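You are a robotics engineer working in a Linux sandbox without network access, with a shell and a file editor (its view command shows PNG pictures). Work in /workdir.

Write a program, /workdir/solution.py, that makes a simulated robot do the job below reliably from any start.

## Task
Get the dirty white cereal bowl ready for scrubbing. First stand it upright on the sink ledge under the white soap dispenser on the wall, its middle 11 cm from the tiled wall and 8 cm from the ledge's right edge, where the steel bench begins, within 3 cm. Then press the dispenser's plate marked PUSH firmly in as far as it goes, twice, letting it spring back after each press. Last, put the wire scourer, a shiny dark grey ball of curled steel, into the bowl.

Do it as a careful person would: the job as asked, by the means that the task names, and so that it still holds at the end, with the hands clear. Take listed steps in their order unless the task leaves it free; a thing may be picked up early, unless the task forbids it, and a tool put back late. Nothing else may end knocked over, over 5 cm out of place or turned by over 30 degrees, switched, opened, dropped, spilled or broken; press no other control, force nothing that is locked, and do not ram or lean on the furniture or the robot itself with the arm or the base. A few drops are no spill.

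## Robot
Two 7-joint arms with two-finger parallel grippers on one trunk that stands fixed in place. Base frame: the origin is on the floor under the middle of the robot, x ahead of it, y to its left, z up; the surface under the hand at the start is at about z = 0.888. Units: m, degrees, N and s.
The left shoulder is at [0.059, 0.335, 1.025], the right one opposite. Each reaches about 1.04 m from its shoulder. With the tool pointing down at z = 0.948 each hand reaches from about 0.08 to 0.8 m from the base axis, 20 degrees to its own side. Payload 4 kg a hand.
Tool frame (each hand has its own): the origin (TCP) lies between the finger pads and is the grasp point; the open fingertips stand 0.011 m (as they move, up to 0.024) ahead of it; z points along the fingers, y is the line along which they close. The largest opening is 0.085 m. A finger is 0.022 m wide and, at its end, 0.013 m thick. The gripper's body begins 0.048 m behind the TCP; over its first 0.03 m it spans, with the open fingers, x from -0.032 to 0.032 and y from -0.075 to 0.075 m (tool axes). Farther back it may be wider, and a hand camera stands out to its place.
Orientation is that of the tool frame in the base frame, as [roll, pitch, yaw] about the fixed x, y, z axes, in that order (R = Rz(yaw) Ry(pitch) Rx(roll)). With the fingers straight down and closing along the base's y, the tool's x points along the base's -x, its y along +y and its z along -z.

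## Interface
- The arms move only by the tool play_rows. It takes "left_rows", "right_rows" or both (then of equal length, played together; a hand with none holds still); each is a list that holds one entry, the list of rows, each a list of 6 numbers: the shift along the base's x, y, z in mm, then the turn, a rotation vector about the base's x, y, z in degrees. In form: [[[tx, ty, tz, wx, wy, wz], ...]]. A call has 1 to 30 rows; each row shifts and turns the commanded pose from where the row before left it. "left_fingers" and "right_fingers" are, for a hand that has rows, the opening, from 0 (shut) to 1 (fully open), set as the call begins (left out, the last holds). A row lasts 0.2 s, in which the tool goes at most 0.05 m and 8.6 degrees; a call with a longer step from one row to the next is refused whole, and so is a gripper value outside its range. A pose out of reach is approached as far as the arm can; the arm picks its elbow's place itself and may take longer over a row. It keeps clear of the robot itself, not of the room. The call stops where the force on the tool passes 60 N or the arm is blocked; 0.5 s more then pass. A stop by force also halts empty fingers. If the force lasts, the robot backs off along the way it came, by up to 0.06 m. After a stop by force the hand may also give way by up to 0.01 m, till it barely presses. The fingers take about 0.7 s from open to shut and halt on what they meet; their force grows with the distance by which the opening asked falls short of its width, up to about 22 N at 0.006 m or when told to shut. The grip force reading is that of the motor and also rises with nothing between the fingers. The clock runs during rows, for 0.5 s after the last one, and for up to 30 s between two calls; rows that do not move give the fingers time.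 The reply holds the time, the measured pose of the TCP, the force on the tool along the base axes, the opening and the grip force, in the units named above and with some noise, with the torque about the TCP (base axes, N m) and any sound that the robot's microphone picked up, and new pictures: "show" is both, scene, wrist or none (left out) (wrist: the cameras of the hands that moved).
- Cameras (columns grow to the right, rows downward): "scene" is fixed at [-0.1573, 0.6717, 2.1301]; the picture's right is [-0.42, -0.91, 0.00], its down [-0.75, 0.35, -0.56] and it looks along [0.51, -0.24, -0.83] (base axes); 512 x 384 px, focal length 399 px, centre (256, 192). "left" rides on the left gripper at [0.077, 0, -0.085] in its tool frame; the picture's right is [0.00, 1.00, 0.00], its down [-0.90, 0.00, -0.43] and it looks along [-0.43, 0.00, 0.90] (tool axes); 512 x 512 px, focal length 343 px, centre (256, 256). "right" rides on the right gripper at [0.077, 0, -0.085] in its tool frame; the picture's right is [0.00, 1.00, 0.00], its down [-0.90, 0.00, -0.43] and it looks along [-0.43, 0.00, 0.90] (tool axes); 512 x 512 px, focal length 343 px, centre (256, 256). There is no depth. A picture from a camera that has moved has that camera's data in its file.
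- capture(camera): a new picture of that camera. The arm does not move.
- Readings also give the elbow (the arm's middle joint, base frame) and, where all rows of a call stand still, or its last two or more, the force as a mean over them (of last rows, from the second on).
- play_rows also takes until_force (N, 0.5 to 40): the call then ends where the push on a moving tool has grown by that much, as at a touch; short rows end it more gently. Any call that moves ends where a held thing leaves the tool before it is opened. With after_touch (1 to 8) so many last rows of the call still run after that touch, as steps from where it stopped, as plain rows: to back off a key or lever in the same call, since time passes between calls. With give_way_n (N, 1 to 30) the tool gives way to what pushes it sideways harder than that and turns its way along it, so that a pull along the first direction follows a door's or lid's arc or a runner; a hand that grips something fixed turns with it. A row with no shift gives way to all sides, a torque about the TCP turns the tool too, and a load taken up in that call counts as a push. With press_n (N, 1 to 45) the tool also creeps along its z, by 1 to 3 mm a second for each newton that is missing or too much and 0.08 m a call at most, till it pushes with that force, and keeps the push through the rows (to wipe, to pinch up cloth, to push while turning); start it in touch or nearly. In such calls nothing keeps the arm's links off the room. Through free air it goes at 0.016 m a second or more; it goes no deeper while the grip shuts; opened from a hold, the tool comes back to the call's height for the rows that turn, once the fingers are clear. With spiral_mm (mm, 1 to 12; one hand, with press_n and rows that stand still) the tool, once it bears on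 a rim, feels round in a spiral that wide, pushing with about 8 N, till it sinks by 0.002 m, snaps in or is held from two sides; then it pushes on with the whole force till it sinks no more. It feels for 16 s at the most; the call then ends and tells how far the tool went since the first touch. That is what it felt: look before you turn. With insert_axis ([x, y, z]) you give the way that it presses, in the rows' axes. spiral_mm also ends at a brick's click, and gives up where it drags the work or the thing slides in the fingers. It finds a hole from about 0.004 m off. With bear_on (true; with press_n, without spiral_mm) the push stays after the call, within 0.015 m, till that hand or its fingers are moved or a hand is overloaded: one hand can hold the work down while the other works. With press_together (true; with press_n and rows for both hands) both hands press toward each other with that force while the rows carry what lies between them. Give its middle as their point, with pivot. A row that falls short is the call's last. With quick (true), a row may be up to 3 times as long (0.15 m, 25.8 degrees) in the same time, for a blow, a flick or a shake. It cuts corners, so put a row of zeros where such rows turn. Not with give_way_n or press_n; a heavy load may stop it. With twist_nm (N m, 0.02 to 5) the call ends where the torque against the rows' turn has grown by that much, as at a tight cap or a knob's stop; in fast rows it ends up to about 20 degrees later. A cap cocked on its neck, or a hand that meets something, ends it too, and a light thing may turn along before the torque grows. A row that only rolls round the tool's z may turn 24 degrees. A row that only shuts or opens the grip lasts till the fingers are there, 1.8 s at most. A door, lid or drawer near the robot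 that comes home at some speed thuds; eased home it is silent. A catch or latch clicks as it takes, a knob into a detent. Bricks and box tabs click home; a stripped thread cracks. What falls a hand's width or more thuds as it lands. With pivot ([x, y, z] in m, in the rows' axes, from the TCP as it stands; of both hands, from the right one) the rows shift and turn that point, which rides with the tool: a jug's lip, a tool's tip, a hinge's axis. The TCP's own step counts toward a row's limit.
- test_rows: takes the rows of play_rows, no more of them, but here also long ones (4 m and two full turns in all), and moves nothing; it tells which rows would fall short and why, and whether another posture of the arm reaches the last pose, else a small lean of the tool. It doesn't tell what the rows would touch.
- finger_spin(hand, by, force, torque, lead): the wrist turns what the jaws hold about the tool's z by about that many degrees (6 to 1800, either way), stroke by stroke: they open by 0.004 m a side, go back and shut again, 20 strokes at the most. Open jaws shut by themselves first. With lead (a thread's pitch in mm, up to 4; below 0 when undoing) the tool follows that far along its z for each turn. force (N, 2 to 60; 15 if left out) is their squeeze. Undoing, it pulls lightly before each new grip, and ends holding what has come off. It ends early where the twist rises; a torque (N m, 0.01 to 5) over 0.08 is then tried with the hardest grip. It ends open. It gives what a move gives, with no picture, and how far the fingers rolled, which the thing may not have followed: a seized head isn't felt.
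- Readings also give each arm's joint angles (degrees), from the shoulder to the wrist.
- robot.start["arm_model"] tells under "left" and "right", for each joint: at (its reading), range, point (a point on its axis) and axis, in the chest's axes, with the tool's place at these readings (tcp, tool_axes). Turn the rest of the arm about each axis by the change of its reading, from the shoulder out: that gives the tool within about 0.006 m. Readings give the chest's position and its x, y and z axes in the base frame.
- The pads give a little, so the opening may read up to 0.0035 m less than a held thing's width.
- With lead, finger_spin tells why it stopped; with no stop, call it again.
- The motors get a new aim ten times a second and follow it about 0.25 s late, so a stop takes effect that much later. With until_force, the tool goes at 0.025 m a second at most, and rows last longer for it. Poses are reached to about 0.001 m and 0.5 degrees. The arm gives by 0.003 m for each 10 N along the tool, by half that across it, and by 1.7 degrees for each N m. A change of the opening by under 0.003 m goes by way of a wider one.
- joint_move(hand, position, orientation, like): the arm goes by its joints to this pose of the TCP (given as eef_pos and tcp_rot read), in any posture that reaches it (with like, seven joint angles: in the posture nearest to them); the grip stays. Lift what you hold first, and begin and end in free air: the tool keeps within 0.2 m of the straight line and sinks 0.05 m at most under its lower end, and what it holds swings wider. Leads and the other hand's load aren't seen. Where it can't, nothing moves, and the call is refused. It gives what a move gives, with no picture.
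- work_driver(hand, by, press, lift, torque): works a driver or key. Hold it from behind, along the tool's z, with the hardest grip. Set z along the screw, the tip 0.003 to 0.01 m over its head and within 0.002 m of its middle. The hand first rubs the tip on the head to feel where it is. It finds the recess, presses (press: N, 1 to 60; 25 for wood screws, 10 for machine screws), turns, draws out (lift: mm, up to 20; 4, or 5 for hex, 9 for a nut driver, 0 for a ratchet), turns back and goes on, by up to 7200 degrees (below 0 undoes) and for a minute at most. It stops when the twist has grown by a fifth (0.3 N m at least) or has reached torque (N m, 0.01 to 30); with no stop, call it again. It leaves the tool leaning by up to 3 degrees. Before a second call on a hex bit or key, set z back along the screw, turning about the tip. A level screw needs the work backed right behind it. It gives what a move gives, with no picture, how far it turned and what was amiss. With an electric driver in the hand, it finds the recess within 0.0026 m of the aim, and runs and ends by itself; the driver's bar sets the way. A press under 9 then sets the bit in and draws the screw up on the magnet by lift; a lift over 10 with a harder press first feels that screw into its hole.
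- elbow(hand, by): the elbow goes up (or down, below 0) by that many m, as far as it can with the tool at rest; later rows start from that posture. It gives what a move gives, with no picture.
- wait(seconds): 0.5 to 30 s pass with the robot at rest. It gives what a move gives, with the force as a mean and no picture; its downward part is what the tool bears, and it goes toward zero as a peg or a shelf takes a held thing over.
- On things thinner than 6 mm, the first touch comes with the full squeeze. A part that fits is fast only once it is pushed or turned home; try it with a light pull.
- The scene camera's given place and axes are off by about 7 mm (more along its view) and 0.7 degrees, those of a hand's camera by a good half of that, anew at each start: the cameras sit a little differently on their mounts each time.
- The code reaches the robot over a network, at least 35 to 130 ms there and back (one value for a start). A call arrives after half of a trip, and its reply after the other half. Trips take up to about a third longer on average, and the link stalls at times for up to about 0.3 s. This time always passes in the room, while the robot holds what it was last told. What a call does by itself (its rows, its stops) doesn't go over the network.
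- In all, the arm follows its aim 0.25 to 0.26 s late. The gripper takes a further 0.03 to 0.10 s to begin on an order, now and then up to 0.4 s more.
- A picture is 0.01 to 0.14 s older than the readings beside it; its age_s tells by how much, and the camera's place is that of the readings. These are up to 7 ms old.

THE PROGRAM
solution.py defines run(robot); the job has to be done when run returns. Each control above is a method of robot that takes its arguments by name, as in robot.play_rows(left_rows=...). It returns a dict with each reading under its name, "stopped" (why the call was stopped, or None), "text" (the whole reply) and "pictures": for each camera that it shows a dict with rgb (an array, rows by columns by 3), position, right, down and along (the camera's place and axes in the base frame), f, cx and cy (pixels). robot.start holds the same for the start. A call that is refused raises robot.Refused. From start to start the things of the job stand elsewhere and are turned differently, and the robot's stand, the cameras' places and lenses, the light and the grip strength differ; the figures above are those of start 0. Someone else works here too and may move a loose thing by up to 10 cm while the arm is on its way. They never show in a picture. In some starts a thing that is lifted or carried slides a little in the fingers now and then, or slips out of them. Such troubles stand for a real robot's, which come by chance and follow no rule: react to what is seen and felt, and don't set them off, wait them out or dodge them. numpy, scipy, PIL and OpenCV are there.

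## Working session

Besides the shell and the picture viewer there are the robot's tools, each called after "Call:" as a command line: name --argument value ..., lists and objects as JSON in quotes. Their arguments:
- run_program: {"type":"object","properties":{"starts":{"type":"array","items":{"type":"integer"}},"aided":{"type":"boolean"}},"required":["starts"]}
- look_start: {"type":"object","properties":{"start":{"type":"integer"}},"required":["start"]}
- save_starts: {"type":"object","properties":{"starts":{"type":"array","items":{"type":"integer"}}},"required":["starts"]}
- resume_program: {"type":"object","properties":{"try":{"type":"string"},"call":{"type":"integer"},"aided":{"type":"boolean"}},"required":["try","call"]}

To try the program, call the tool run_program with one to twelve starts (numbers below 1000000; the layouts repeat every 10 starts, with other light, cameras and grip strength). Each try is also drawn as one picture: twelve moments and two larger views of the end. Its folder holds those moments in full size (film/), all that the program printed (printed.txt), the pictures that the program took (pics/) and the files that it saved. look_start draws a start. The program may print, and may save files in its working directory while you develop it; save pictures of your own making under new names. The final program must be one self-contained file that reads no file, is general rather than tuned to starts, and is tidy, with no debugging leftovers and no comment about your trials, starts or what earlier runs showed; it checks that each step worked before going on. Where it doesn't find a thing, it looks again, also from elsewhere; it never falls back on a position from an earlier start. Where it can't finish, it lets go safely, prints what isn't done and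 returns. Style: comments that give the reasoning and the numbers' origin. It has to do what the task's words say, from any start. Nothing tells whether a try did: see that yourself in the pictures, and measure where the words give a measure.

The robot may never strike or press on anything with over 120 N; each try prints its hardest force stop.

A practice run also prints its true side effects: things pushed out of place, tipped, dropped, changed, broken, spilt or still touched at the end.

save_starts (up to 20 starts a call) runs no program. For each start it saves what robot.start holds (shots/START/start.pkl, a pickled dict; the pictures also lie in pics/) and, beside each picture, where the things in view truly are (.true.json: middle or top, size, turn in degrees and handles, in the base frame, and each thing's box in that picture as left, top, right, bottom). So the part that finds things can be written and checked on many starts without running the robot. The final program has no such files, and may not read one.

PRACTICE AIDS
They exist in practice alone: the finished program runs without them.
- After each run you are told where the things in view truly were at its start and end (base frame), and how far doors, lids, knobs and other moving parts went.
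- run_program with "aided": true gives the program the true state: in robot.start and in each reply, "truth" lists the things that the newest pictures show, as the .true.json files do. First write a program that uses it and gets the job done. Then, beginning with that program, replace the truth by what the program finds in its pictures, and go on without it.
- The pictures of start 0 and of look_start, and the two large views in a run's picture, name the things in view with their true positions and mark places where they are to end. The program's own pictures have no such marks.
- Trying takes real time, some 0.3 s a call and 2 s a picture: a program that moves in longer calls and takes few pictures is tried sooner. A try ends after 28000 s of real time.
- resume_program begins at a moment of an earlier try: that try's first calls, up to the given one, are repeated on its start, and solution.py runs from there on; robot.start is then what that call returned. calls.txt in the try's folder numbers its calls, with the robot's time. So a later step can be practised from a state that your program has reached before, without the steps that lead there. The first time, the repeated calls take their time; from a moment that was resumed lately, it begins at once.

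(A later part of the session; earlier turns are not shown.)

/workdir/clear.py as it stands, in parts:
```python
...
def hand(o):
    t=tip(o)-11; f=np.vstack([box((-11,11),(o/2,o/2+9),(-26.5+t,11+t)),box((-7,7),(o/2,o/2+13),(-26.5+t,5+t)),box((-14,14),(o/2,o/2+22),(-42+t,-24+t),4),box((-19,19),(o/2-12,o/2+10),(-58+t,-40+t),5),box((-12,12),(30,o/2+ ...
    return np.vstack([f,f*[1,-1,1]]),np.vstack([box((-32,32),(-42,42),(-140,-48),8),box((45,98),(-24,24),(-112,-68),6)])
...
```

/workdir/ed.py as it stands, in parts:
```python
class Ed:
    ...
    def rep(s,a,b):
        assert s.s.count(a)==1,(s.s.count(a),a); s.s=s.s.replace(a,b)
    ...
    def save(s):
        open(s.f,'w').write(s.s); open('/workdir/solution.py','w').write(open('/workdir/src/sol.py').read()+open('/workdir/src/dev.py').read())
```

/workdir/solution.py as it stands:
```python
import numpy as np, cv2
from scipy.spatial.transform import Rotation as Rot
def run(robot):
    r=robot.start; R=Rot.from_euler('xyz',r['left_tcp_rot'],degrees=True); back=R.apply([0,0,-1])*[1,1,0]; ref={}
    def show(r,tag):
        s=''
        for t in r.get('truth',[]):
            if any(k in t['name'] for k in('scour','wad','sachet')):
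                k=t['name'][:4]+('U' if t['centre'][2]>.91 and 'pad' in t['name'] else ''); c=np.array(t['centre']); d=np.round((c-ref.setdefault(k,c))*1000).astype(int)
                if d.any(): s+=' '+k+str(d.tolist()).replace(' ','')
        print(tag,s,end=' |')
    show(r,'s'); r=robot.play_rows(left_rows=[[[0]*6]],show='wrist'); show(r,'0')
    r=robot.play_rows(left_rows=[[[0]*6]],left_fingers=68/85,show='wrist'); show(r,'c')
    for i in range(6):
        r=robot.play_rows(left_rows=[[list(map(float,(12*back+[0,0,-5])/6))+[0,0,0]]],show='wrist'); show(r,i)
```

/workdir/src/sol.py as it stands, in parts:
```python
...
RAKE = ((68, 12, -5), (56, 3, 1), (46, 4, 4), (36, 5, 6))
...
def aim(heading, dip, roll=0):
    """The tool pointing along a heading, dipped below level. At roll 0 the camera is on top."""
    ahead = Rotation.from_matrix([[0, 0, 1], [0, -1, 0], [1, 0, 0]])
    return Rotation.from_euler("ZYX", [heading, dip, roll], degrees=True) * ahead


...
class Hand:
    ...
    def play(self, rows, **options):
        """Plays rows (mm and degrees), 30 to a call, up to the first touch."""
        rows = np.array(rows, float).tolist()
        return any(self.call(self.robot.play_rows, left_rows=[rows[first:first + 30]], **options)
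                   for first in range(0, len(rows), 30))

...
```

```bash
cd /workdir && sed -n 330,900p src/sol.py
```

```text
    note("filled", np.mean(shades < np.percentile(shades, 70) - np.log(2)), None)
    return np.mean(shades < np.percentile(shades, 70) - np.log(2)) > 0.1


def scourer_maps(view, zoom):
    """For each pixel of the zoomed picture: how much it looks like curled steel (0 to 1), and the
    logarithm of its brightness with the sparkle taken out.

    Curls have edges in all directions (unlike seams and rims), no colour (unlike the cloth and the
    green pads) and gaps darker than most of the picture (unlike print and glare).
    """
    rgb = cv2.resize(view.rgb, None, fx=zoom, fy=zoom, interpolation=cv2.INTER_AREA)
    grey = blur(np.log(rgb.mean(axis=2) + 10), 0.7)
    du, dv = np.gradient(grey)
    uu, vv, uv = (blur(product, 2.5) for product in (du * du, dv * dv, du * dv))
    curly = np.sqrt(np.abs((uu + vv) / 2 - np.hypot((uu - vv) / 2, uv)))
    tint = np.log(blur(rgb, 1.5) + 10)
    tint -= tint.mean(axis=2, keepdims=True)
    # The picture is mostly steel, so its median tint is the camera's colour cast.
    plain = ramp(np.linalg.norm(tint - np.median(tint, axis=(0, 1)), axis=2), 0.25, 0.12)
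    shade = blur(cv2.erode(grey, np.ones((3, 3), np.uint8)), 1.5)
    return ramp(curly, 0.015, 0.06) * plain * ramp(np.median(grey) - shade, 0.0, 0.35), shade


def find_scourer(view, room):
    """The scourer's middle, on the worktop or the basin's floor.

    From above it is a lone disc, curly throughout. Its underside, which a fall may turn up, is a
    bare dark disc with a fringe of curls. Either must have the size that the ball would show there.
    """
    def radius_at(places):
        return view.focal * BALL_RADIUS / ((places - view.eye) @ view.axes[2])

    def ring(image, share):
        return np.array([cv2.remap(image, pixels + step, None, cv2.INTER_LINEAR, borderMode=cv2.BORDER_REPLICATE)
                         for step in share * size * spokes[::2]])

    spokes = np.array([level(angle)[:2] for angle in range(0, 360, 15)], np.float32)
    size = 22       # pictures are zoomed to this radius, at which a curl is still a pixel thick
    best, ball, upturned = 0.0, None, False
    for radius in np.geomspace(16, 100, 13):
        zoom = size / radius
        wire, shade = scourer_maps(view, zoom)
        wire = blur(wire, 3.5)
        tried = np.s_[::2, ::2]
        pixels = np.dstack(np.indices(wire.shape, np.float32)[::-1])[tried]
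        inside, outside = ring(wire, 0.6), ring(wire, 1.4).mean(axis=0)
        curly = (inside.mean(axis=0) + inside.min(axis=0)) / 2 - outside
        # The fringe tells the underside from the fingers, the dark middle from the drain's plug.
        around = ring(shade, 1.25)
        edge = ramp(around - ring(shade, 0.8), 0.05, 0.3).mean(axis=0)
        fringe = np.median(ring(wire, 0.95), axis=0) - np.maximum(outside, wire[tried])
        bare = edge ** 2 * ramp(fringe, 0.1, 0.4) * ramp(np.median(around, axis=0) - shade[tried], 0.3, 0.6)
        score = np.maximum(curly, bare)
        top, low = (view.at_height((pixels + 0.5) / zoom - 0.5, z + BALL_RISE) for z in (LEDGE_Z, BASIN_Z))
        falls = room.over_basin(top) > BALL_RADIUS
        places = np.where(falls[..., None], low, top)
        score *= (np.abs(radius_at(places) / radius - 1) < 0.1) & (~falls | (room.over_basin(low) > 0))
        peak = np.unravel_index(np.argmax(score), score.shape)
        if score[peak] > best:
            best, ball, upturned = score[peak], places[peak], score[peak] > curly[peak]
    if best < 0.65:
        note("scourer" + "-up" * int(upturned), best, ball)
        return None

    # The disc's edge gives its middle more finely than its body does.
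    size = 36
    zoom = size / radius_at(ball)
    wire, shade = scourer_maps(view, zoom)
    body = -shade if upturned else blur(wire, 2.0)

    def contrast(circle):
        inner, outer = (sample(body, circle[:2] + (circle[2] + step) * spokes) for step in (-4, 4))
        return np.mean(np.tanh((inner - outer) / 0.4) if upturned else inner - outer)

    circle, _ = climb(contrast, np.append((view.project(ball) + 0.5) * zoom - 0.5, size), 1.5)
    ball = view.at_height((circle[:2] + 0.5) / zoom - 0.5, ball[2])
    note("scourer" + "-up" * int(upturned), best, ball)
    return ball


# ---------------------------------------------------------------- moving

class Hand:
    """The left hand, moved along straight lines."""

    def __init__(self, robot):
        self.robot, self.reading, self.mount = robot, robot.start, MOUNT
        self.view = View(robot.start["pictures"]["left"], self)

    @property
    def tcp(self):
        return np.array(self.reading["left_eef_pos"])

    @property
    def turn(self):
        return Rotation.from_euler("xyz", self.reading["left_tcp_rot"], degrees=True)

    @property
    def opening(self):
        return self.reading["left_opening"]

    @property
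    def force(self):
        return np.array(self.reading["left_wrist_force"])

    def look(self):
        # A picture is up to 0.14 s older than its readings, so the arm first comes to rest.
        self.play([REST], show="wrist")
        self.view = View(self.reading["pictures"]["left"], self)
        return self.view

    def call(self, control, **arguments):
        """Calls one of the robot's controls. True if a touch that was asked for ended it."""
        try:
            self.reading = control(**arguments)
        except self.robot.Refused as refusal:
            raise Hitch(refusal) from refusal
        why = self.reading["stopped"]
        if why and "as much as was asked" not in why:
            raise Hitch(why.split(";")[0])
        return bool(why)

    def play(self, rows, **options):
        """Plays rows (mm and degrees), 30 to a call, up to the first touch."""
        rows = np.array(rows, float).tolist()
        return any(self.call(self.robot.play_rows, left_rows=[rows[first:first + 30]], **options)
                   for first in range(0, len(rows), 30))

    def move(self, *poses, step=0.035, **options):
        """Goes through the poses, step m and 7 degrees a row at most. True if it touched."""
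        rows, place, turn = [], self.tcp, self.turn
        for next_place, next_turn in poses:
            shift, spin = next_place - place, (next_turn * turn.inv()).as_rotvec(degrees=True)
            count = int(max(np.linalg.norm(shift) / step, np.linalg.norm(spin) / 7)) + 1
            rows += [np.append(1000 * shift, spin) / count] * count
            place, turn = next_place, next_turn
        if self.play(rows, **options):
            return True
        if np.linalg.norm(self.tcp - place) > 0.015 or np.degrees((turn * self.turn.inv()).magnitude()) > 8:
            raise Hitch("the arm fell short of a pose")
        return False

    def grip(self, opening):
        """Sets the fingers to an opening in m; the rows at rest give them their 0.7 s."""
        self.play([REST] * 3, left_fingers=opening / FULL_OPENING)

    def unwind(self):
        """Turns back the four rolling joints if they have wound up, before one meets its limit.

        At the pose chosen the upper arm stands upright and the wrist is straight. The axes of
        these joints then pair up, so the hand stays in place while they turn.
        """
        if np.any(np.abs(self.reading["left_joint angles"][::2]) > [60, 60, 130, 130]):
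            with contextlib.suppress(Hitch):
                self.move((np.array([0.57, SHOULDER[1], 1.12]), aim(0, 30)))
            self.call(self.robot.elbow, hand="left", by=0.3)
            self.call(self.robot.joint_move, hand="left", position=self.reading["left_eef_pos"],
                      orientation=self.reading["left_tcp_rot"], like=[0, 0, 0, 125, 0, 0, 0])


class Job:
    def __init__(self, robot):
        self.hand = Hand(robot)
        self.views = [self.hand.view]
        self.room = self.plate = self.goal = self.bowl = None
        self.release = None     # while something is held, the opening that frees it
        self.blocked = []       # the closing directions of grasps in which a finger met something

    # ------------------------------------------------------------ the room

    def turn_camera_forward(self):
        """Spins the hanging hand, the way that unwinds the last joint, till its camera leads.

        Meanwhile it sinks, so that the wrist is under the wall shelf before it goes forward.
        """
        hand = self.hand
        x, y, _ = hand.turn.apply([1, 0, 0])
        spin = min(np.array([-360, 0, 360]) - np.degrees(np.arctan2(y, x)),
                   key=lambda angle: abs(hand.reading["left_joint angles"][6] - angle))
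        hand.play([np.array([0, 0, 1000 * (1.18 - hand.tcp[2]), 0, 0, spin]) / 30] * 30, left_fingers=1)

    def survey(self):
        """Finds wall, plate and seam from two viewpoints, or else from two others."""
        self.bowl = find_bowl(self.hand.view)
        self.turn_camera_forward()
        for y in (0.33, 0.22, 0.40):
            pair = []
            for side in (-0.07, 0.07):
                # From here the picture spans the dispenser's foot, the tiles and the ledge.
                self.hand.move((np.array([0.52, y + side, 1.20]), aim(0, 23)))
                pair.append(self.hand.look())
            self.views += pair
            self.hand.mount = find_mount(self.views)
            for view in self.views:
                view.mount = self.hand.mount
            wall = find_wall(pair)
            self.plate = find_plate(pair, wall) if wall else None
            self.room = find_seam([self.views[0]] + pair, wall, self.plate) if self.plate is not None else None
            if self.room:
                # The extra 4 mm keep the bowl's foot well off the sink's raised edge at the seam.
                self.goal = self.room.point(GOAL_OUT, GOAL_LEFT + 0.004, LEDGE_Z + BOWL_HEIGHT)
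                return
        raise Hitch("the wall, the dispenser or the ledge's edge was not found")

    def lookout_over(self, place):
        """The pose that points at a place on the worktop from 24 cm, which shows it above the
        fingers. It is steep near the robot, for reach, and flat near the wall, under the shelf."""
        turn = aim(self.room.yaw, np.interp(self.room.measure(place)[0], [0.2, 0.55], [45, 80]))
        return behind(place, turn, 0.24), turn

    def ledge_lookouts(self):
        """Three overlapping views along the ledge and one over the bench beside it."""
        return [self.lookout_over(self.room.point(out, left, LEDGE_Z + BOWL_HEIGHT))
                for out, left in ((0.13, 0.1), (0.31, 0.1), (0.49, 0.1), (0.49, -0.1))]

    def search(self, find, lookouts, name):
        for lookout in lookouts:
            self.hand.move(lookout, left_fingers=0 if self.release else 1)
            place = find(self.hand.look())
            if place is not None:
                return place
        raise Hitch(f"the {name} was not found")

    def above_basin(self, z):
        """The basin's middle, which keeps the hand 14 cm from the tap's spout."""
        return self.room.point(0.40, 0.47, z)

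    def withdraw(self):
        """Backs out along the tool's axis and up to where the way to any lookout is free."""
        hand = self.hand
        place, turn = hand.tcp, hand.turn
        if place[2] < LEDGE_Z - 0.03:
            hand.move((behind(place, turn, 0.04), turn), (self.above_basin(LEDGE_Z), turn))
        elif place[2] < TRAVEL_Z - 0.005:
            fall = -turn.apply([0, 0, 1])[2]
            hand.move((behind(place, turn, (TRAVEL_Z - place[2]) / fall), turn))
        out, left, z = self.room.measure(hand.tcp)
        if left > 0.3 and (out < 0.35 or z < TRAVEL_Z - 0.02):
            hand.move((self.above_basin(TRAVEL_Z), turn))

    def let_go(self):
        self.hand.grip(self.release)
        self.release = None
        self.withdraw()

    def recover(self):
        """Sets down what the fingers still hold, on whatever is below, and frees the arm."""
        hand = self.hand
        if self.release is None:
            self.withdraw()
        else:
            if hand.opening > 0.003:
                floor = BASIN_Z if self.room.over_basin(hand.tcp) > 0.06 else LEDGE_Z
                with contextlib.suppress(Hitch):
                    hand.move((np.append(hand.tcp[:2], floor + 0.035), hand.turn), step=0.005, until_force=3)
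            self.let_go()
        hand.unwind()

    def attempt(self, step):
        """Runs a step, and after a hitch recovers and runs it again."""
        for _ in range(ATTEMPTS):
            try:
                return step()
            except Hitch as hitch:
                print(f"Hitch: {hitch}.")
                self.recover()
        raise Hitch(f"{ATTEMPTS} attempts failed")

    # ------------------------------------------------------------ the bowl

    def rim_grip(self, bowl, side):
        """The pose that pinches the rim at this bearing from the bowl's middle.

        The fingers lean 20 degrees, as the bowl's wall does, so the bowl stays level in them.
        The TCP is on that wall 12 mm below the lip, where its radius is 69 mm.
        """
        return bowl + 0.069 * level(side) - 0.012 * UP, aim(side + 180, 70, -90)

    def grip_side(self, bowl):
        """The side of the rim that faces the room, or one more to the left if that is too near
        the shoulder to be reached. The rack stands on the right."""
        for side in self.room.yaw + np.arange(170, 80, -10):
            if wrist_reach(*self.rim_grip(bowl, side)) > WRIST_NEAR:
                break
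        return side

    def look_for_bowl(self, *first):
        """From any lookouts given, then from over its last place, then all along the ledge."""
        last = [] if self.bowl is None else [self.lookout_over(self.bowl)]
        lookouts = [*first, *last, *self.ledge_lookouts()]
        self.bowl = self.search(lambda view: find_bowl(view, self.bowl), lookouts, "bowl")

    def pick_bowl(self):
        hand = self.hand
        side = self.grip_side(self.bowl)
        # Someone may have moved the bowl, so it is looked at twice more on the way in. At the
        # second look the fingertips are 2 cm above the rim.
        for distance in (0.11, 0.05):
            place, turn = self.rim_grip(self.bowl, side)
            hand.move((behind(place, turn, distance), turn), left_fingers=0.55)
            seen = find_bowl(hand.look(), self.bowl)
            moved = seen is None or apart(seen, self.bowl) > 0.025
            self.bowl = self.bowl if seen is None else seen
            if moved:
                raise Hitch("the bowl is no longer where it was")
        place, turn = self.rim_grip(self.bowl, side)
        hand.move((behind(place, turn, 0.04), turn))
        if hand.move((place, turn), step=0.005, until_force=6):
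            raise Hitch("a finger came down on the bowl")
        self.release = 0.042
        hand.grip(0)
        # Flat pads on the curved wall stay about 11 mm apart.
        if not 0.004 < hand.opening < 0.02:
            raise Hitch("the fingers did not close on the bowl's rim")
        return side

    def carry_bowl(self, side):
        """Along the ledge, only 25 mm above it: a bowl that slips out lands whole and upright."""
        hand, room = self.hand, self.room
        lift, last_side = 0.025 * UP, self.grip_side(self.goal)
        goal = np.append(self.goal[:2], self.bowl[2])
        hand.move((hand.tcp + lift, hand.turn), step=0.008)
        # First over to the goal's line, so that the way along it passes the rack.
        out, _, z = room.measure(self.bowl)
        line = room.point(out, GOAL_LEFT + 0.01, z)
        hand.move(*[self.rim_grip(line + share * (goal - line) + lift, side + share * (last_side - side))
                    for share in np.linspace(0, 1, 5)], step=0.02)
        if hand.opening < 0.003:
            raise Hitch("the bowl slipped out")
        self.bowl = goal
        if not hand.move(self.rim_grip(goal - 0.02 * UP, last_side), step=0.003, until_force=4):
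            raise Hitch("the ledge was not felt under the bowl")
        self.let_go()

    def bowl_at_goal(self):
        self.look_for_bowl()
        # Half the tolerance is left for the error of the measurement.
        return apart(self.bowl, self.goal) < GOAL_TOLERANCE / 2

    def place_bowl(self):
        if not self.bowl_at_goal():
            self.carry_bowl(self.pick_bowl())
            if not self.bowl_at_goal():
                raise Hitch("the bowl is not at its place")

    # ------------------------------------------------------------ the dispenser

    def before_plate(self, distance):
        return self.plate - distance * level(self.room.yaw), aim(self.room.yaw, 0)

    def press_plate(self):
        hand, ahead = self.hand, level(self.room.yaw)

        def push(distance):
            """Shifts the aim ahead, 3 mm a row at most, and gives the force once at rest."""
            count = int(np.ceil(abs(distance) / 0.003))
            hand.play([np.append(1000 * distance / count * ahead, [0, 0, 0])] * count + [REST] * 4)
            return -hand.force @ ahead

        hand.move(self.before_plate(0.12), left_fingers=0)
        # The shut fingertips are 24 mm ahead of the TCP, so this leaves 20 mm of air.
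        hand.move(self.before_plate(0.044))
        if not hand.move(self.before_plate(0), step=0.002, until_force=3):
            raise Hitch("the plate was not felt")
        touch = hand.tcp
        # The spring holds about 9 N at the end of its stroke. 25 N is well past that, and each
        # 3 mm more only bends the arm by 10 N.
        force = push(PLATE_STROKE)
        while force < 25 and (hand.tcp - touch) @ ahead < 3 * PLATE_STROKE:
            force = push(0.003)
        travel = (hand.tcp - touch) @ ahead
        # Back by the arm's bend and half the stroke: a plate that springs back is still felt there.
        spring = push(-0.0003 * (force - 5) - PLATE_STROKE / 2)
        note("press", force, np.array([travel, spring, (hand.tcp - touch) @ ahead]))
        hand.move(self.before_plate(0.044), step=0.005)
        hand.move(self.before_plate(0.12))
        if force < 25 or travel < PLATE_STROKE / 3:
            raise Hitch("the plate did not go in to its stop")
        if spring < 1:
            raise Hitch("the plate did not spring back")

    # ------------------------------------------------------------ the scourer

    def back_ledge_grip(self, ball):
        """The tool's turn, the TCP's offset and the way to close, for a scourer among the cleaning
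        things behind the basin.

        The hand comes from over the basin, the one free side; a heading of 40 passes between the
        bottles and the cupboard. It dips as far as the arm's reach allows, up to 36, beyond which
        the fingertips would meet what stands behind the ball.
        """
        for dip in range(36, 20, -1):
            turn = aim(self.room.yaw + 40, dip)
            if wrist_reach(behind(ball, turn, 0.008), turn) < WRIST_FAR:
                break
        # The TCP stops 8 mm short of the ball's middle: deep enough for a firm hold.
        short = turn.apply([0, 0, -0.008])
        if self.room.over_basin(ball) > -0.012:
            # It overhangs the basin. One finger goes under it and one over it, which leaves alone
            # what lies to either side. The lower one leans left, away from the rim.
            return aim(self.room.yaw + 40, dip, -76), short, RAKE
        # From both sides, with the finger that is over the ledge raised.
        return aim(self.room.yaw + 40, dip, -10), short + 0.006 * UP, PINCH

    def open_grip(self, ball):
        """The same for a scourer that lies free: a steep grasp, in reach, that keeps clear of the
        basin's sides, the wall with its dispenser, the rack and the bowl."""
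        # The hand as balls (x, y, z, radius in the tool frame) at the fingertips, the knuckles,
        # the camera and along the wrist.
        parts = np.array([[0, 0.048, 0.005, 0.012], [0, -0.048, 0.005, 0.012], [0, 0.055, -0.06, 0.025],
                          [0, -0.055, -0.06, 0.025], [0.07, 0, -0.09, 0.04], [0, 0, -0.15, 0.05],
                          [0, 0, -0.23, 0.05], [0, 0, -WRIST_BACK, 0.06]])
        bearing = np.degrees(np.arctan2(*(ball - SHOULDER)[1::-1]))
        best, choice = -np.inf, None
        for swing, dip, roll in itertools.product(range(-45, 46, 15), range(40, 106, 5), range(-75, 76, 15)):
            turn = aim(bearing + swing, dip, roll)
            if not all(WRIST_NEAR < wrist_reach(behind(ball, turn, back), turn) < WRIST_FAR for back in (0, 0.13)):
                continue
            points = ball + turn.apply(parts[:, :3])
            out, left, z = self.room.measure(points)
            gaps = np.min([np.maximum(z - LEDGE_Z, self.room.over_basin(points)),
                           out - np.where(z > 1.0, 0.12, 0.03),
                           np.max([out - RACK_OUT, left - RACK_LEFT, z - RACK_Z], axis=0),
                           np.linalg.norm(points - self.bowl + 0.02 * UP, axis=1) - BOWL_RADIUS], axis=0)
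            # Each mm of gap up to 15 is worth 30 degrees of deviation from the plain grasp, and
            # not repeating a grasp that was blocked is worth 100.
            worth = 30000 * np.minimum(gaps - parts[:, 3], 0.015).sum() - abs(swing) - abs(roll) - abs(dip - 70)
            worth -= 100 * sum(abs(turn.apply([0, 1, 0]) @ closing) > 0.9 for closing in self.blocked)
            if worth > best:
                best, choice = worth, turn
        if choice is None:
            raise Hitch("the scourer is out of reach")
        # The fingertips end 24 mm ahead of the TCP when shut, and must stay off the floor.
        return choice, 0.004 * UP, PINCH

    def look_for_scourer(self):
        def find(view):
            return find_scourer(view, self.room)

        # Starting from the dispenser, the elbow stays ahead of the shoulder on the way over.
        self.hand.move(self.before_plate(0.12))
        # Behind the basin, then down into its far and its near half.
        lookouts = [self.room.pose(*pose) for pose in
                    ((0.40, 0.49, 1.06, 42, 27), (0.40, 0.42, 1.04, 25, 50), (0.48, 0.42, 1.08, 25, 75))]
        with contextlib.suppress(Hitch):
            return self.search(find, lookouts, "scourer")
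        self.hand.unwind()
        return self.search(find, self.ledge_lookouts(), "scourer")

    def pick_scourer(self, ball):
        hand = self.hand
        out, left, z = self.room.measure(ball)
        on_back_ledge = z > LEDGE_Z and out < 0.22 and left > 0.3
        turn, offset, stages = self.back_ledge_grip(ball) if on_back_ledge else self.open_grip(ball)
        if z < LEDGE_Z:
            hand.move((self.above_basin(TRAVEL_Z), turn), (self.above_basin(LEDGE_Z), turn))
        for distance in (0.13, 0.06):
            hand.move((behind(ball + offset, turn, distance), turn), left_fingers=0.080 / FULL_OPENING)
            seen = find_scourer(hand.look(), self.room)
            if seen is None or np.linalg.norm(seen - ball) > 0.03:
                raise Hitch("the scourer is no longer where it was")
            ball = seen
        hand.move((behind(ball + offset, turn, 0.05), turn))
        if hand.move((ball + offset, turn), step=0.004, until_force=6):
            self.blocked.append(turn.apply([0, 1, 0]))
            raise Hitch("a finger met something beside the scourer")
        self.release = 0.078
        self.ease_out(stages)
        # The ball squeezes to 10 mm or more.
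        if hand.opening < 0.004:
            raise Hitch("the fingers closed on nothing")

    def ease_out(self, stages):
        """Closes in stages while drawing back and up, and squeezes only once the ball is free.

        The fingertips advance as they close and the soft ball bulges; either would push it into
        what stands behind it, and a millimetre there tips the propped-up sachet.
        """
        hand = self.hand
        back = hand.turn.apply([0, 0, -1]) * [1, 1, 0]
        for opening, away, rise in stages:
            row = np.append(away * back + rise * UP, [0, 0, 0])
            hand.play([row / 4] * 4, left_fingers=opening / 1000 / FULL_OPENING)
        hand.move((hand.tcp + 0.03 * back + 0.02 * UP, hand.turn), step=0.006)
        for opening in (0.021, 0.010):
            hand.play([REST], left_fingers=opening / FULL_OPENING)
        hand.grip(0)

    def deliver_scourer(self):
        hand, room = self.hand, self.room
        self.withdraw()
        # From here the bowl shows just above the held ball, which would not have far to fall.
        self.look_for_bowl(room.pose(0.29, 0.11, TRAVEL_Z + 0.01, 0, 40))
        if hand.opening < 0.004:
            raise Hitch("the scourer slipped out")
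        out, left, z = room.measure(self.bowl)
        # The camera stands 14 cm above the TCP and the dispenser hangs 20 cm above the rim, so
        # the hand comes in low and at a slant. At the rim's height the ball meets the bottom.
        hand.move(room.pose(out + 0.04, left, z + 0.06, 0, 50), step=0.02)
        hand.move(room.pose(out + 0.01, left, z, 0, 50), step=0.005, until_force=4)
        self.let_go()

    def scourer_in_bowl(self):
        self.look_for_bowl()
        return bowl_holds_scourer(self.hand.view, self.bowl)

    def place_scourer(self):
        if not self.scourer_in_bowl():
            self.pick_scourer(self.look_for_scourer())
            self.deliver_scourer()
            if not self.scourer_in_bowl():
                raise Hitch("the scourer is not in the bowl")

    def finish(self):
        """Makes sure that the bowl is still at its place, and takes the hand well clear."""
        self.place_bowl()
        self.hand.move(self.room.pose(0.36, 0.10, 1.16, 0, 40))


def run(robot):
    job = Job(robot)
    to_do = {"the bowl under the dispenser": job.place_bowl,
             "the first press": job.press_plate,
             "the second press": job.press_plate,
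             "the scourer into the bowl": job.place_scourer,
             "the last check of the bowl's place": job.finish}
    try:
        job.survey()
        for name, step in list(to_do.items()):
            job.attempt(step)
            del to_do[name]
        print("Done.")
    except Hitch as hitch:
        print(f"Stopped: {hitch}. Not done: {'; '.join(to_do)}.")
```

```bash
cd /workdir && cat exp4.py && cat mkvar4.py && cat ed.py && cat src/dev.py && cat rep.py && ls
```

```text
def run(robot):
    job=Job(robot); h=job.hand
    def T(n): return [t for t in h.reading['truth'] if t['name']==n]
    P=dict(d=10,u=-3,left=1,roll=-76,head=40,op=80); v=K[round(float(robot.start['pictures']['scene']['position'][0]),4)]; P.update(v); print({k:x for k,x in v.items() if k!='seq'})
    off=np.array([t for t in robot.start['truth'] if 'push pad' in t['name']][0]['handles'][0])-[0.796,0.36,1.17]
    room=job.room=Room(np.array([.9,.29,0])+off*[1,1,0],0)
    job.turn_camera_forward()
    h.move(room.pose(.28,.10,1.12,0,35),room.pose(.40,.49,1.06,42,27),left_fingers=P['op']/85)
    s=np.array([0.77,1.032,0.905])+off; H=level(P['head']); ref={}
    def rep(tag):
        o=[]
        for n,k in (('wire scourer','S'),('microfibre cloth','c'),('wad of empty wrappers','w'),('empty descaler sachet','s')):
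            if not T(n): continue
            c=np.array(T(n)[0]['centre']); d=(c-ref.setdefault(k,c))*1000
            if k=='S': o.append('%.0f,%.0f'%(d@H,d[2]) if np.linalg.norm(d)<30 else ''); i=h.turn.inv().apply(c-h.tcp)*1000
            elif np.linalg.norm(d)>.5: o.append(k+'%.0f'%np.linalg.norm(d))
            elif k=='s':
                q=np.array(T(n)[0]['corners']); e=np.abs(q-ref.setdefault('q',q)).sum()*1000
                if e>.5: o.append('q%.0f'%e)
        print(f'{tag}:'+' '.join(o),'F%.0f'%np.linalg.norm(h.force) if np.linalg.norm(h.force)>2.5 else '',end='|')
        return i
    R=job.back_ledge_grip(s)[0]
    if 'dip' in P: R=aim(P['head'],P['dip'],P['roll'])
    g=s+R.apply([P['left'],P['u'],-P['d']])/1000
    try:
        h.move((behind(g,R,.13),R)); h.move((behind(g,R,.05),R)); h.look(); rep('')
        if h.move((g,R),step=.004,until_force=6): print('TOUCH',np.round(R.inv().apply(h.tcp-g)*1000))
        rep('in')
        c0=h.call
        def c1(*a,**k):
            r=c0(*a,**k)
            if k.get('left_fingers',0)>.3: rep('%.0f'%(k['left_fingers']*85))
            return r
        h.call=c1; job.ease_out(P.get('seq',RAKE)); h.move((behind(h.tcp,R,.1),R)); h.play([REST]*12); print('held',np.round(rep('end')),h.opening)
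    except Hitch as e: print('HITCH',e)
import pickle,sys
V=eval(sys.argv[1]); K={}
for i,v in V.items():
    K[round(float(pickle.load(open(f'/workdir/shots/{i}/start.pkl','rb'))['pictures']['scene']['position'][0]),4)]=v
open('/workdir/solution.py','w').write(open('/workdir/src/sol.py').read()+f'K={K}\n'+open('/workdir/exp4.py').read()+open('/workdir/src/dev.py').read())
class Ed:
    def __init__(s,f='/workdir/src/sol.py'): s.f=f; s.s=open(f).read()
    def rep(s,a,b):
        assert s.s.count(a)==1,(s.s.count(a),a); s.s=s.s.replace(a,b)
    def between(s,a,b,new):
        assert s.s.count(a)==1,(s.s.count(a),a)
        i=s.s.index(a); j=s.s.index(b,i); s.s=s.s[:i]+new+s.s[j:]
    def save(s):
        open(s.f,'w').write(s.s); open('/workdir/solution.py','w').write(open('/workdir/src/sol.py').read()+open('/workdir/src/dev.py').read())

# ======================= dev wrapper (never in the final program)
import pickle, time
LOG=[]; NOTES=[]; CUR={}
def _T(name):
    for t in CUR['hand'].reading.get('truth',[]):
        if t['name']==name: return t
def note(kind,score,val):
    ref=None
    if kind=='bowl' and _T('cereal bowl'): ref=np.array(_T('cereal bowl')['centre'])+[0,0,.034]
    if kind=='scourer' and _T('wire scourer'): ref=np.array(_T('wire scourer')['centre'])
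    if kind=='plate': ref=CUR.get('pad')
    if kind=='seam' and 'pad' in CUR: ref=CUR['pad']*[1,1,0]+[.104,-.07,0]
    s=f'{kind} {score:.2f} '
    if val is None: s+='-'
    elif ref is not None: s+='e'+str(np.round((val-ref)*1000).astype(int).tolist())
    else: s+=str(np.round(val,4).tolist())
    NOTES.append(f"{CUR['hand'].reading['time_s']:.0f}s "+s)
_View=View.__init__
def _vi(self,picture,hand):
    _View(self,picture,hand); CUR['hand']=hand
    LOG.append(dict(pic={k:(cv2.imencode('.png',np.asarray(v,np.uint8))[1] if k=='rgb' else v) for k,v in picture.items()},reading={k:v for k,v in hand.reading.items() if k not in('pictures','text','arm_model')},mount=hand.mount))
View.__init__=_vi
_call=Hand.call; CALLS=[]; SEEN={}
def _cl(self,control,**o):
    try: return _call(self,control,**o)
    finally:
        r=self.reading; n=len(o.pop('left_rows',[[]])[0]); CALLS.append(f"{r['time_s']:.1f} n{n} { {k[:6]:(round(v,2) if isinstance(v,float) else v) for k,v in o.items()} } p{r['left_eef_pos']} F{r['left_wrist_force']} op{r['left_opening']} q{[round(x) for x in r['left_joint angles']]} {(r['stopped'] or '')[:90]}")
Hand.call=_cl
_run=run
def run(robot):
    for t in robot.start.get('truth',[]):
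        if 'push pad' in t['name']: CUR['pad']=np.array(t['handles'][0])
    t=time.process_time()
    try: _run(robot)
    finally:
        pickle.dump(LOG,open('log.pkl','wb')); open('notes.txt','w').write('\n'.join(NOTES)+'\n'); open('moves.txt','w').write('\n'.join(CALLS)+'\n')
        print('cpu %.0f'%(time.process_time()-t),'sim',CUR['hand'].reading['time_s'])
import sys,glob,pickle,numpy as np,re
# summary of dev runs: rep.py 011 [v]
REF=[('scouring pad','lo',[0.811,0.972,0.894]),('scouring pad','up',[0.831,0.993,0.919]),('microfibre cloth','cl',[0.69,1.102,0.902]),('wad of empty wrappers','wad',[0.82,1.071,0.912]),('empty descaler sachet','sach',[0.814,1.101,0.962]),('cream cleaner bottle','bot',[0.811,0.904,1.028])]
for d in sorted(glob.glob(f'runs/{sys.argv[1]}_start*'),key=lambda x:int(x.split('start')[1])):
    N=open(d+'/notes.txt').read().strip().split('\n'); L=pickle.load(open(d+'/log.pkl','rb'))
    print(d[5:],'|',open(d+'/printed.txt').read().strip().replace('\n',' ')[:400])
    if len(sys.argv)>2: print('   ','; '.join(re.sub(r'^\d+s ','',n).replace(', ',',') for n in N))
carve.py
clear.py
cloud.py
crop_up.py
cyc.py
ds.py
e1.py
e2.py
e3.py
ed.py
exp.py
exp2.py
exp3.py
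exp4.py
feat.py
feat2.py
feat3.py
geo.py
lib0.py
lib1.py
mkds2.py
mkvar.py
mkvar3.py
mkvar4.py
mont.py
pics
rep.py
runs
shots
solution.py
src
start0
stereo.py
t_bowl.py
t_fill.py
t_og.py
t_sc.py
t_sc2.py
t_sc3.py
tl.py
tmp
```

```bash
cd /workdir && diff <(cat src/sol.py) solution.py | head -60; cat runs/025_start8/printed.txt; cat runs/025_start8/calls.txt | cut -c1-200 | head -20
```

```text
1,849c1,2
< """Gets the dirty cereal bowl ready for scrubbing, with the left arm and its hand camera.
< 
< The program measures the tiled wall, the seam between ledge and bench and the plate marked PUSH,
< stands the bowl under the dispenser, presses the plate twice and lays the wire scourer into the
< bowl. It looks again just before each grasp and checks each step before the next.
< 
< Lengths are in m and angles in degrees. Places in the room are given as (out, left, z): out from
< the wall, left of the seam, and above the floor.
< """
< import contextlib
< import itertools
< 
< import cv2
< import numpy as np
< from scipy.ndimage import gaussian_filter1d, map_coordinates
< from scipy.optimize import minimize
< from scipy.spatial.transform import Rotation
< 
< UP = np.array([0.0, 0.0, 1.0])
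< REST = np.zeros(6)      # a row that stands still
< 
< # From the task and the robot's description.
< GOAL_OUT, GOAL_LEFT, GOAL_TOLERANCE = 0.11, 0.08, 0.03
< BENCH_Z = 0.888
< SHOULDER = np.array([0.059, 0.335, 1.025])
< MOUNT = np.array([0.077, 0.0, -0.085])
< FULL_OPENING = 0.085
< 
< # The arm's build: the wrist lies 0.31 behind the TCP, and the elbow's range keeps it between 0.27
< # and 0.735 from the shoulder. The limits here leave a margin to both.
< WRIST_BACK, WRIST_NEAR, WRIST_FAR = 0.31, 0.32, 0.728
< 
< # The measures of the sink and of the things themselves.
< LEDGE_Z, BASIN_Z = 0.880, 0.60
< BASIN_OUT, BASIN_LEFT = (0.135, 0.59), (0.175, 0.79)
< RACK_OUT, RACK_LEFT, RACK_Z = 0.385, -0.04, 1.015      # its front, its left side and its top
< BOWL_RADIUS, BOWL_HEIGHT = 0.075, 0.068
< BALL_RADIUS, BALL_RISE = 0.038, 0.025      # the scourer is flattened: its middle lies this high
< PLATE_STROKE = 0.012
< 
< # At this height the hand and its load pass over bowl and rack, and its camera under the tap.
< TRAVEL_Z = 1.02
< ATTEMPTS = 6
< 
< # Two ways to close on the scourer, in stages of (opening, back, up) in mm; the fingers act before
< # the arm follows. Across, the ball is 70 thick. From over and under it is 58, and at 66 the upper
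< # finger is just on it and rakes it toward the lower one, away from the things behind it.
< PINCH = ((71, 0, 0), (62, 1, 2), (53, 2, 5), (43, 5, 5))
< RAKE = ((68, 12, -5), (56, 3, 1), (46, 4, 4), (36, 5, 6))
< 
< 
< class Hitch(Exception):
<     """Something slipped, moved, blocked the arm or wasn't seen. The step may be tried again."""
< 
< 
< # ---------------------------------------------------------------- geometry
< 
< def level(heading):
<     """The level unit vector at this angle from the base's x."""
{'u': -1, 'left': 5, 'd': 10}
:0,0 |in:0,0 |68:-9,0 w1 s47 |56:-17,0 w1 s47 |46:-17,2 w1 s47 |36:-22,7 w1 s47 |end: w1 s47 |held [-2. -1.  8.] 0.0115
cpu 0 sim 36.0
1 6.7 s play_rows
2 11.9 s play_rows
3 14.9 s play_rows
4 16.2 s play_rows
5 17.0 s play_rows
6 20.4 s play_rows
7 21.9 s play_rows
8 23.6 s play_rows
9 25.0 s play_rows
10 26.4 s play_rows
11 28.2 s play_rows
12 29.4 s play_rows
13 30.4 s play_rows
14 31.6 s play_rows
15 33.0 s play_rows
16 36.0 s play_rows
```

```bash
cd /workdir && cat solution.py; for d in runs/025_start*; do echo $d; head -2 $d/printed.txt; done; for d in runs/024_start*; do echo $d; head -2 $d/printed.txt; done
```

```text
import numpy as np, cv2
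from scipy.spatial.transform import Rotation as Rot
def run(robot):
    r=robot.start; R=Rot.from_euler('xyz',r['left_tcp_rot'],degrees=True); back=R.apply([0,0,-1])*[1,1,0]; ref={}
    def show(r,tag):
        s=''
        for t in r.get('truth',[]):
            if any(k in t['name'] for k in('scour','wad','sachet')):
                k=t['name'][:4]+('U' if t['centre'][2]>.91 and 'pad' in t['name'] else ''); c=np.array(t['centre']); d=np.round((c-ref.setdefault(k,c))*1000).astype(int)
                if d.any(): s+=' '+k+str(d.tolist()).replace(' ','')
        print(tag,s,end=' |')
    show(r,'s'); r=robot.play_rows(left_rows=[[[0]*6]],show='wrist'); show(r,'0')
    r=robot.play_rows(left_rows=[[[0]*6]],left_fingers=68/85,show='wrist'); show(r,'c')
    for i in range(6):
        r=robot.play_rows(left_rows=[[list(map(float,(12*back+[0,0,-5])/6))+[0,0,0]]],show='wrist'); show(r,i)
runs/025_start0
{'u': 0, 'left': 2, 'd': 11}
:0,0 |in:0,0 |68:-3,0 |56:-7,-1 |46:-9,0 |36:-12,6 |end: |held [ 2.  2. 20.] 0.0142
runs/025_start1
{'u': -2, 'left': 1, 'd': 10}
:0,0 |in:0,0 |68:-6,0 |56:-12,-1 |46:-13,1 |36:-17,6 |end: |held [ 1.  0. 17.] 0.0107
runs/025_start2
{'u': 2, 'left': 3, 'd': 10}
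:0,0 |in:0,0 |68:-5,0 |56:-9,-1 |46:-11,1 |36:-14,6 |end: |held [ 1.  1. 19.] 0.0102
runs/025_start3
{'u': -3, 'left': 4, 'd': 11}
:0,0 |in:0,0 |68:-10,-1 |56:-25,4 c1 |46:-27,7 c1 |36: c1 |end: c1 |held [ 4. -0. -0.] 0.0108
runs/025_start4
{'u': 0, 'left': 2, 'd': 11}
:0,0 |in:0,0 |68:-9,0 |56:-14,-1 |46:-15,1 |36:-19,6 |end: |held [ 4.  0. 13.] 0.0126
runs/025_start5
{'u': 1, 'left': 0, 'd': 12}
:0,0 |in:0,0 |68:-3,0 |56:-5,-2 |46:-8,-1 |36:-9,4 |end: |held [ 2.  2. 27.] 0.0098
runs/025_start6
{'u': -2, 'left': 0, 'd': 9}
:0,0 |in:0,0 |68:-10,0 |56:-15,0 |46:-19,2 |36:-22,7 |end: |held [ 5.  0. 10.] 0.012
runs/025_start7
{'u': 3, 'left': 2, 'd': 12}
:0,0 |in:0,0 |68:0,0 |56:-4,-1 |46:-5,1 |36:-9,7 |end: |held [ 1.  1. 22.] 0.0099
runs/025_start8
{'u': -1, 'left': 5, 'd': 10}
:0,0 |in:0,0 |68:-9,0 w1 s47 |56:-17,0 w1 s47 |46:-17,2 w1 s47 |36:-22,7 w1 s47 |end: w1 s47 |held [-2. -1.  8.] 0.0115
runs/025_start9
{'u': 1, 'left': 4, 'd': 11}
:0,0 |in:0,0 |68:-5,0 |56:-11,-1 |46:-12,1 |36:-15,6 |end: |held [ 1.  1. 16.] 0.0101
runs/024_start0
{'u': 1, 'left': 2, 'd': 13}
:0,0 |in:0,0 |66:-2,0 |56:-5,0 |46:-7,2 |36:-9,6 |end: |held [ 1.  1. 26.] 0.0116
runs/024_start1
{'u': -6, 'left': 2, 'd': 11}
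:0,0 |in:0,0 |66:-8,-1 |56:-13,0 |46:-16,2 |36:-18,7 |end: |held [-1. -1. 17.] 0.0107
runs/024_start2
{'u': -3, 'left': 5, 'd': 11}
:0,0 |in:0,0 |66:-7,-1 |56:-12,-1 |46:-14,1 |36:-17,5 |end: |held [-1.  0. 20.] 0.0101
runs/024_start3
{'u': 1, 'left': 0, 'd': 9}
:0,0 |in:0,0 |66:-4,0 |56:-6,0 |46:-9,2 |36:-11,8 |end: |held [ 0.  1. 17.] 0.0103
runs/024_start4
{'u': -3, 'left': 2, 'd': 11}
:0,0 |in:0,0 |66:-7,0 w1 s47 |56:-12,-1 w1 s47 |46:-15,1 w1 s47 |36:-18,6 w1 s47 |end: w1 s47 |held [ 3.  0. 16.] 0.0119
runs/024_start5
{'u': -6, 'left': 5, 'd': 13}
:0,0 |in:0,0 |66:-6,-1 |56:-10,-3 |46:-14,-2 |36:-17,1 |end: |held [-7.  3. 23.] 0.0102
runs/024_start6
{'u': -5, 'left': 0, 'd': 9}
:0,0 |in:0,0 |66:-9,-1 w1 s46 |56:-15,0 c1 w1 s46 |46:-19,2 c1 w1 s46 |36:-21,6 c1 w1 s46 |end: c1 w1 s46 |held [ 5.  0. 11.] 0.0119
runs/024_start7
{'u': -1, 'left': 5, 'd': 13}
:0,0 |in:0,0 |66:-3,0 |56:-7,0 |46:-9,2 |36:-11,9 |end: |held [-3.  2. 23.] 0.0107
```

Call:
resume_program --try "025_start8" --call 6 --aided true

```text
start 8: the program ran to its end; ended at 29 s after 8 calls; force stops 0; side effects: wire scourer is still touched; picture: runs/026_start8/film.png
truly, at the start (base frame, m): cereal bowl middle [0.718, 0.325, 0.914], turned 0.0 degrees; sink ledge top [0.54, 0.345, 0.88], turned -90.0 degrees; dish soap dispenser push pad middle [0.802, 0.31, 1.172], slid to -0.0 (shut 0.0, open 0.012); wire scourer middle [0.77, 0.982, 0.905]; dish brush middle [0.528, -0.38, 0.908], turned 86.0 degrees; teaspoon middle [0.48, -0.485, 0.895], turned -88.0 degrees; ramekin middle [0.595, -0.15, 0.935], turned -90.0 degrees; spoon middle [0.48, -0.03, 0.897], turned -86.0 degrees; sponge middle [0.69, -0.3, 0.904]
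truly, at the end (base frame, m): cereal bowl middle [0.718, 0.325, 0.914], turned 0.0 degrees; sink ledge top [0.54, 0.345, 0.88], turned -90.0 degrees; dish soap dispenser push pad middle [0.802, 0.31, 1.172], slid to -0.0 (shut 0.0, open 0.012); wire scourer middle [0.763, 0.976, 0.905]; scouring pad middle [0.812, 0.921, 0.893]; wad of empty wrappers middle [0.82, 1.021, 0.912]; scouring pad middle [0.831, 0.943, 0.919]; microfibre cloth middle [0.69, 1.052, 0.902]; empty descaler sachet middle [0.814, 1.051, 0.962]; cream cleaner bottle middle [0.811, 0.854, 1.028], turned -18.0 degrees; dish brush middle [0.528, -0.38, 0.908], turned 86.0 degrees; cream cleaner flip lid middle [0.799, 0.886, 1.166], turned to 150.0 degrees (shut 0.0, open 165.0); teaspoon middle [0.48, -0.485, 0.895], turned -88.0 degrees; tap heat knob middle [0.808, 0.664, 0.946], turned to -0.0 degrees (shut 0.0, open 60.0); tap lever middle [0.75, 0.638, 0.979], turned to 0.0 degrees (shut 0.0, open 38.0); sink plug middle [0.627, 0.895, 0.596], turned -28.0 degrees
truly, parts that move: dish soap dispenser push pad slides from 0 (shut) to 12 (open) mm: -0 at the start, -0 to -0 on the way, -0 at the end; tap spout turns from -55 (shut) to 55 (open) degrees: 0 at the start, 0 to 0 on the way, 0 at the end; tap lever turns from 0 (shut) to 38 (open) degrees: 0 at the start, 0 to 0 on the way, 0 at the end; tap heat knob turns from 0 (shut) to 60 (open) degrees: -0 at the start, -0 to -0 on the way, -0 at the end; cream cleaner flip lid turns from 0 (shut) to 165 (open) degrees: 150 at the start, 150 to 150 on the way, 150 at the end
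s  |0  |c  |0  |1  wire[-1,-1,0] scou[0,0,-1] |2  wire[-2,-1,0] scou[0,0,-1] |3  wire[-4,-3,0] scou[0,-1,-1] |4  wire[-6,-4,0] scou[0,-1,-1] |5  wire[-7,-6,0] scou[1,-1,-1] |
```

```bash
cd /workdir && python - <<'E'
from ed import Ed
e=Ed()
e.rep('''# Two ways to close on the scourer, in stages of (opening, back, up) in mm; the fingers act before
# the arm follows. Across, the ball is 70 thick. From over and under it is 58, and at 66 the upper
# finger is just on it and rakes it toward the lower one, away from the things behind it.
''','''# Two ways to close on the scourer, in stages of (opening, back, up) in mm; the fingers act before
# the arm follows. Across, the ball is 70 thick. From over and under it is 58, so at 68 nothing
# touches it yet: the upper finger then sinks on it and rakes it away from the things behind it.
''')
e.rep('''            # what lies to either side. The lower one leans left, away from the rim.
            return aim(self.room.yaw + 40, dip, -76), short, RAKE
''','''            # what lies to either side. The lower one leans left, away from the rim. Seen from this
            # side, the ball's outline lies 4 mm nearer to the lower finger than its middle does.
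            turn = aim(self.room.yaw + 40, dip, -76)
            return turn, short + turn.apply([0, 0.004, 0]), RAKE
''')
e.rep('''            hand.play([row / 4] * 4, left_fingers''','''            hand.play([row / 8] * 8, left_fingers''')
e.save()
E
ls runs/021_start57 runs/021_start57/film; ls runs/021_start57/pics | head -50
```

```text
runs/021_start57:
calls.txt
film
film.png
log.pkl
moves.txt
notes.txt
pics
printed.txt
solution.py

runs/021_start57/film:
00_0s.png
01_29s.png
02_41s.png
03_60s.png
04_80s.png
05_93s.png
06_111s.png
07_125s.png
08_148s.png
09_179s.png
10_200s.png
11_228s.png
000_left.json
000_left.png
000_right.json
000_right.png
000_scene.json
000_scene.png
004_left.json
004_left.png
007_left.json
007_left.png
010_left.json
010_left.png
012_left.json
012_left.png
015_left.json
015_left.png
028_left.json
028_left.png
057_left.json
057_left.png
061_left.json
061_left.png
064_left.json
064_left.png
066_left.json
066_left.png
089_left.json
089_left.png
093_left.json
093_left.png
096_left.json
096_left.png
099_left.json
099_left.png
102_left.json
102_left.png
118_left.json
118_left.png
125_left.json
125_left.png
127_left.json
127_left.png
```

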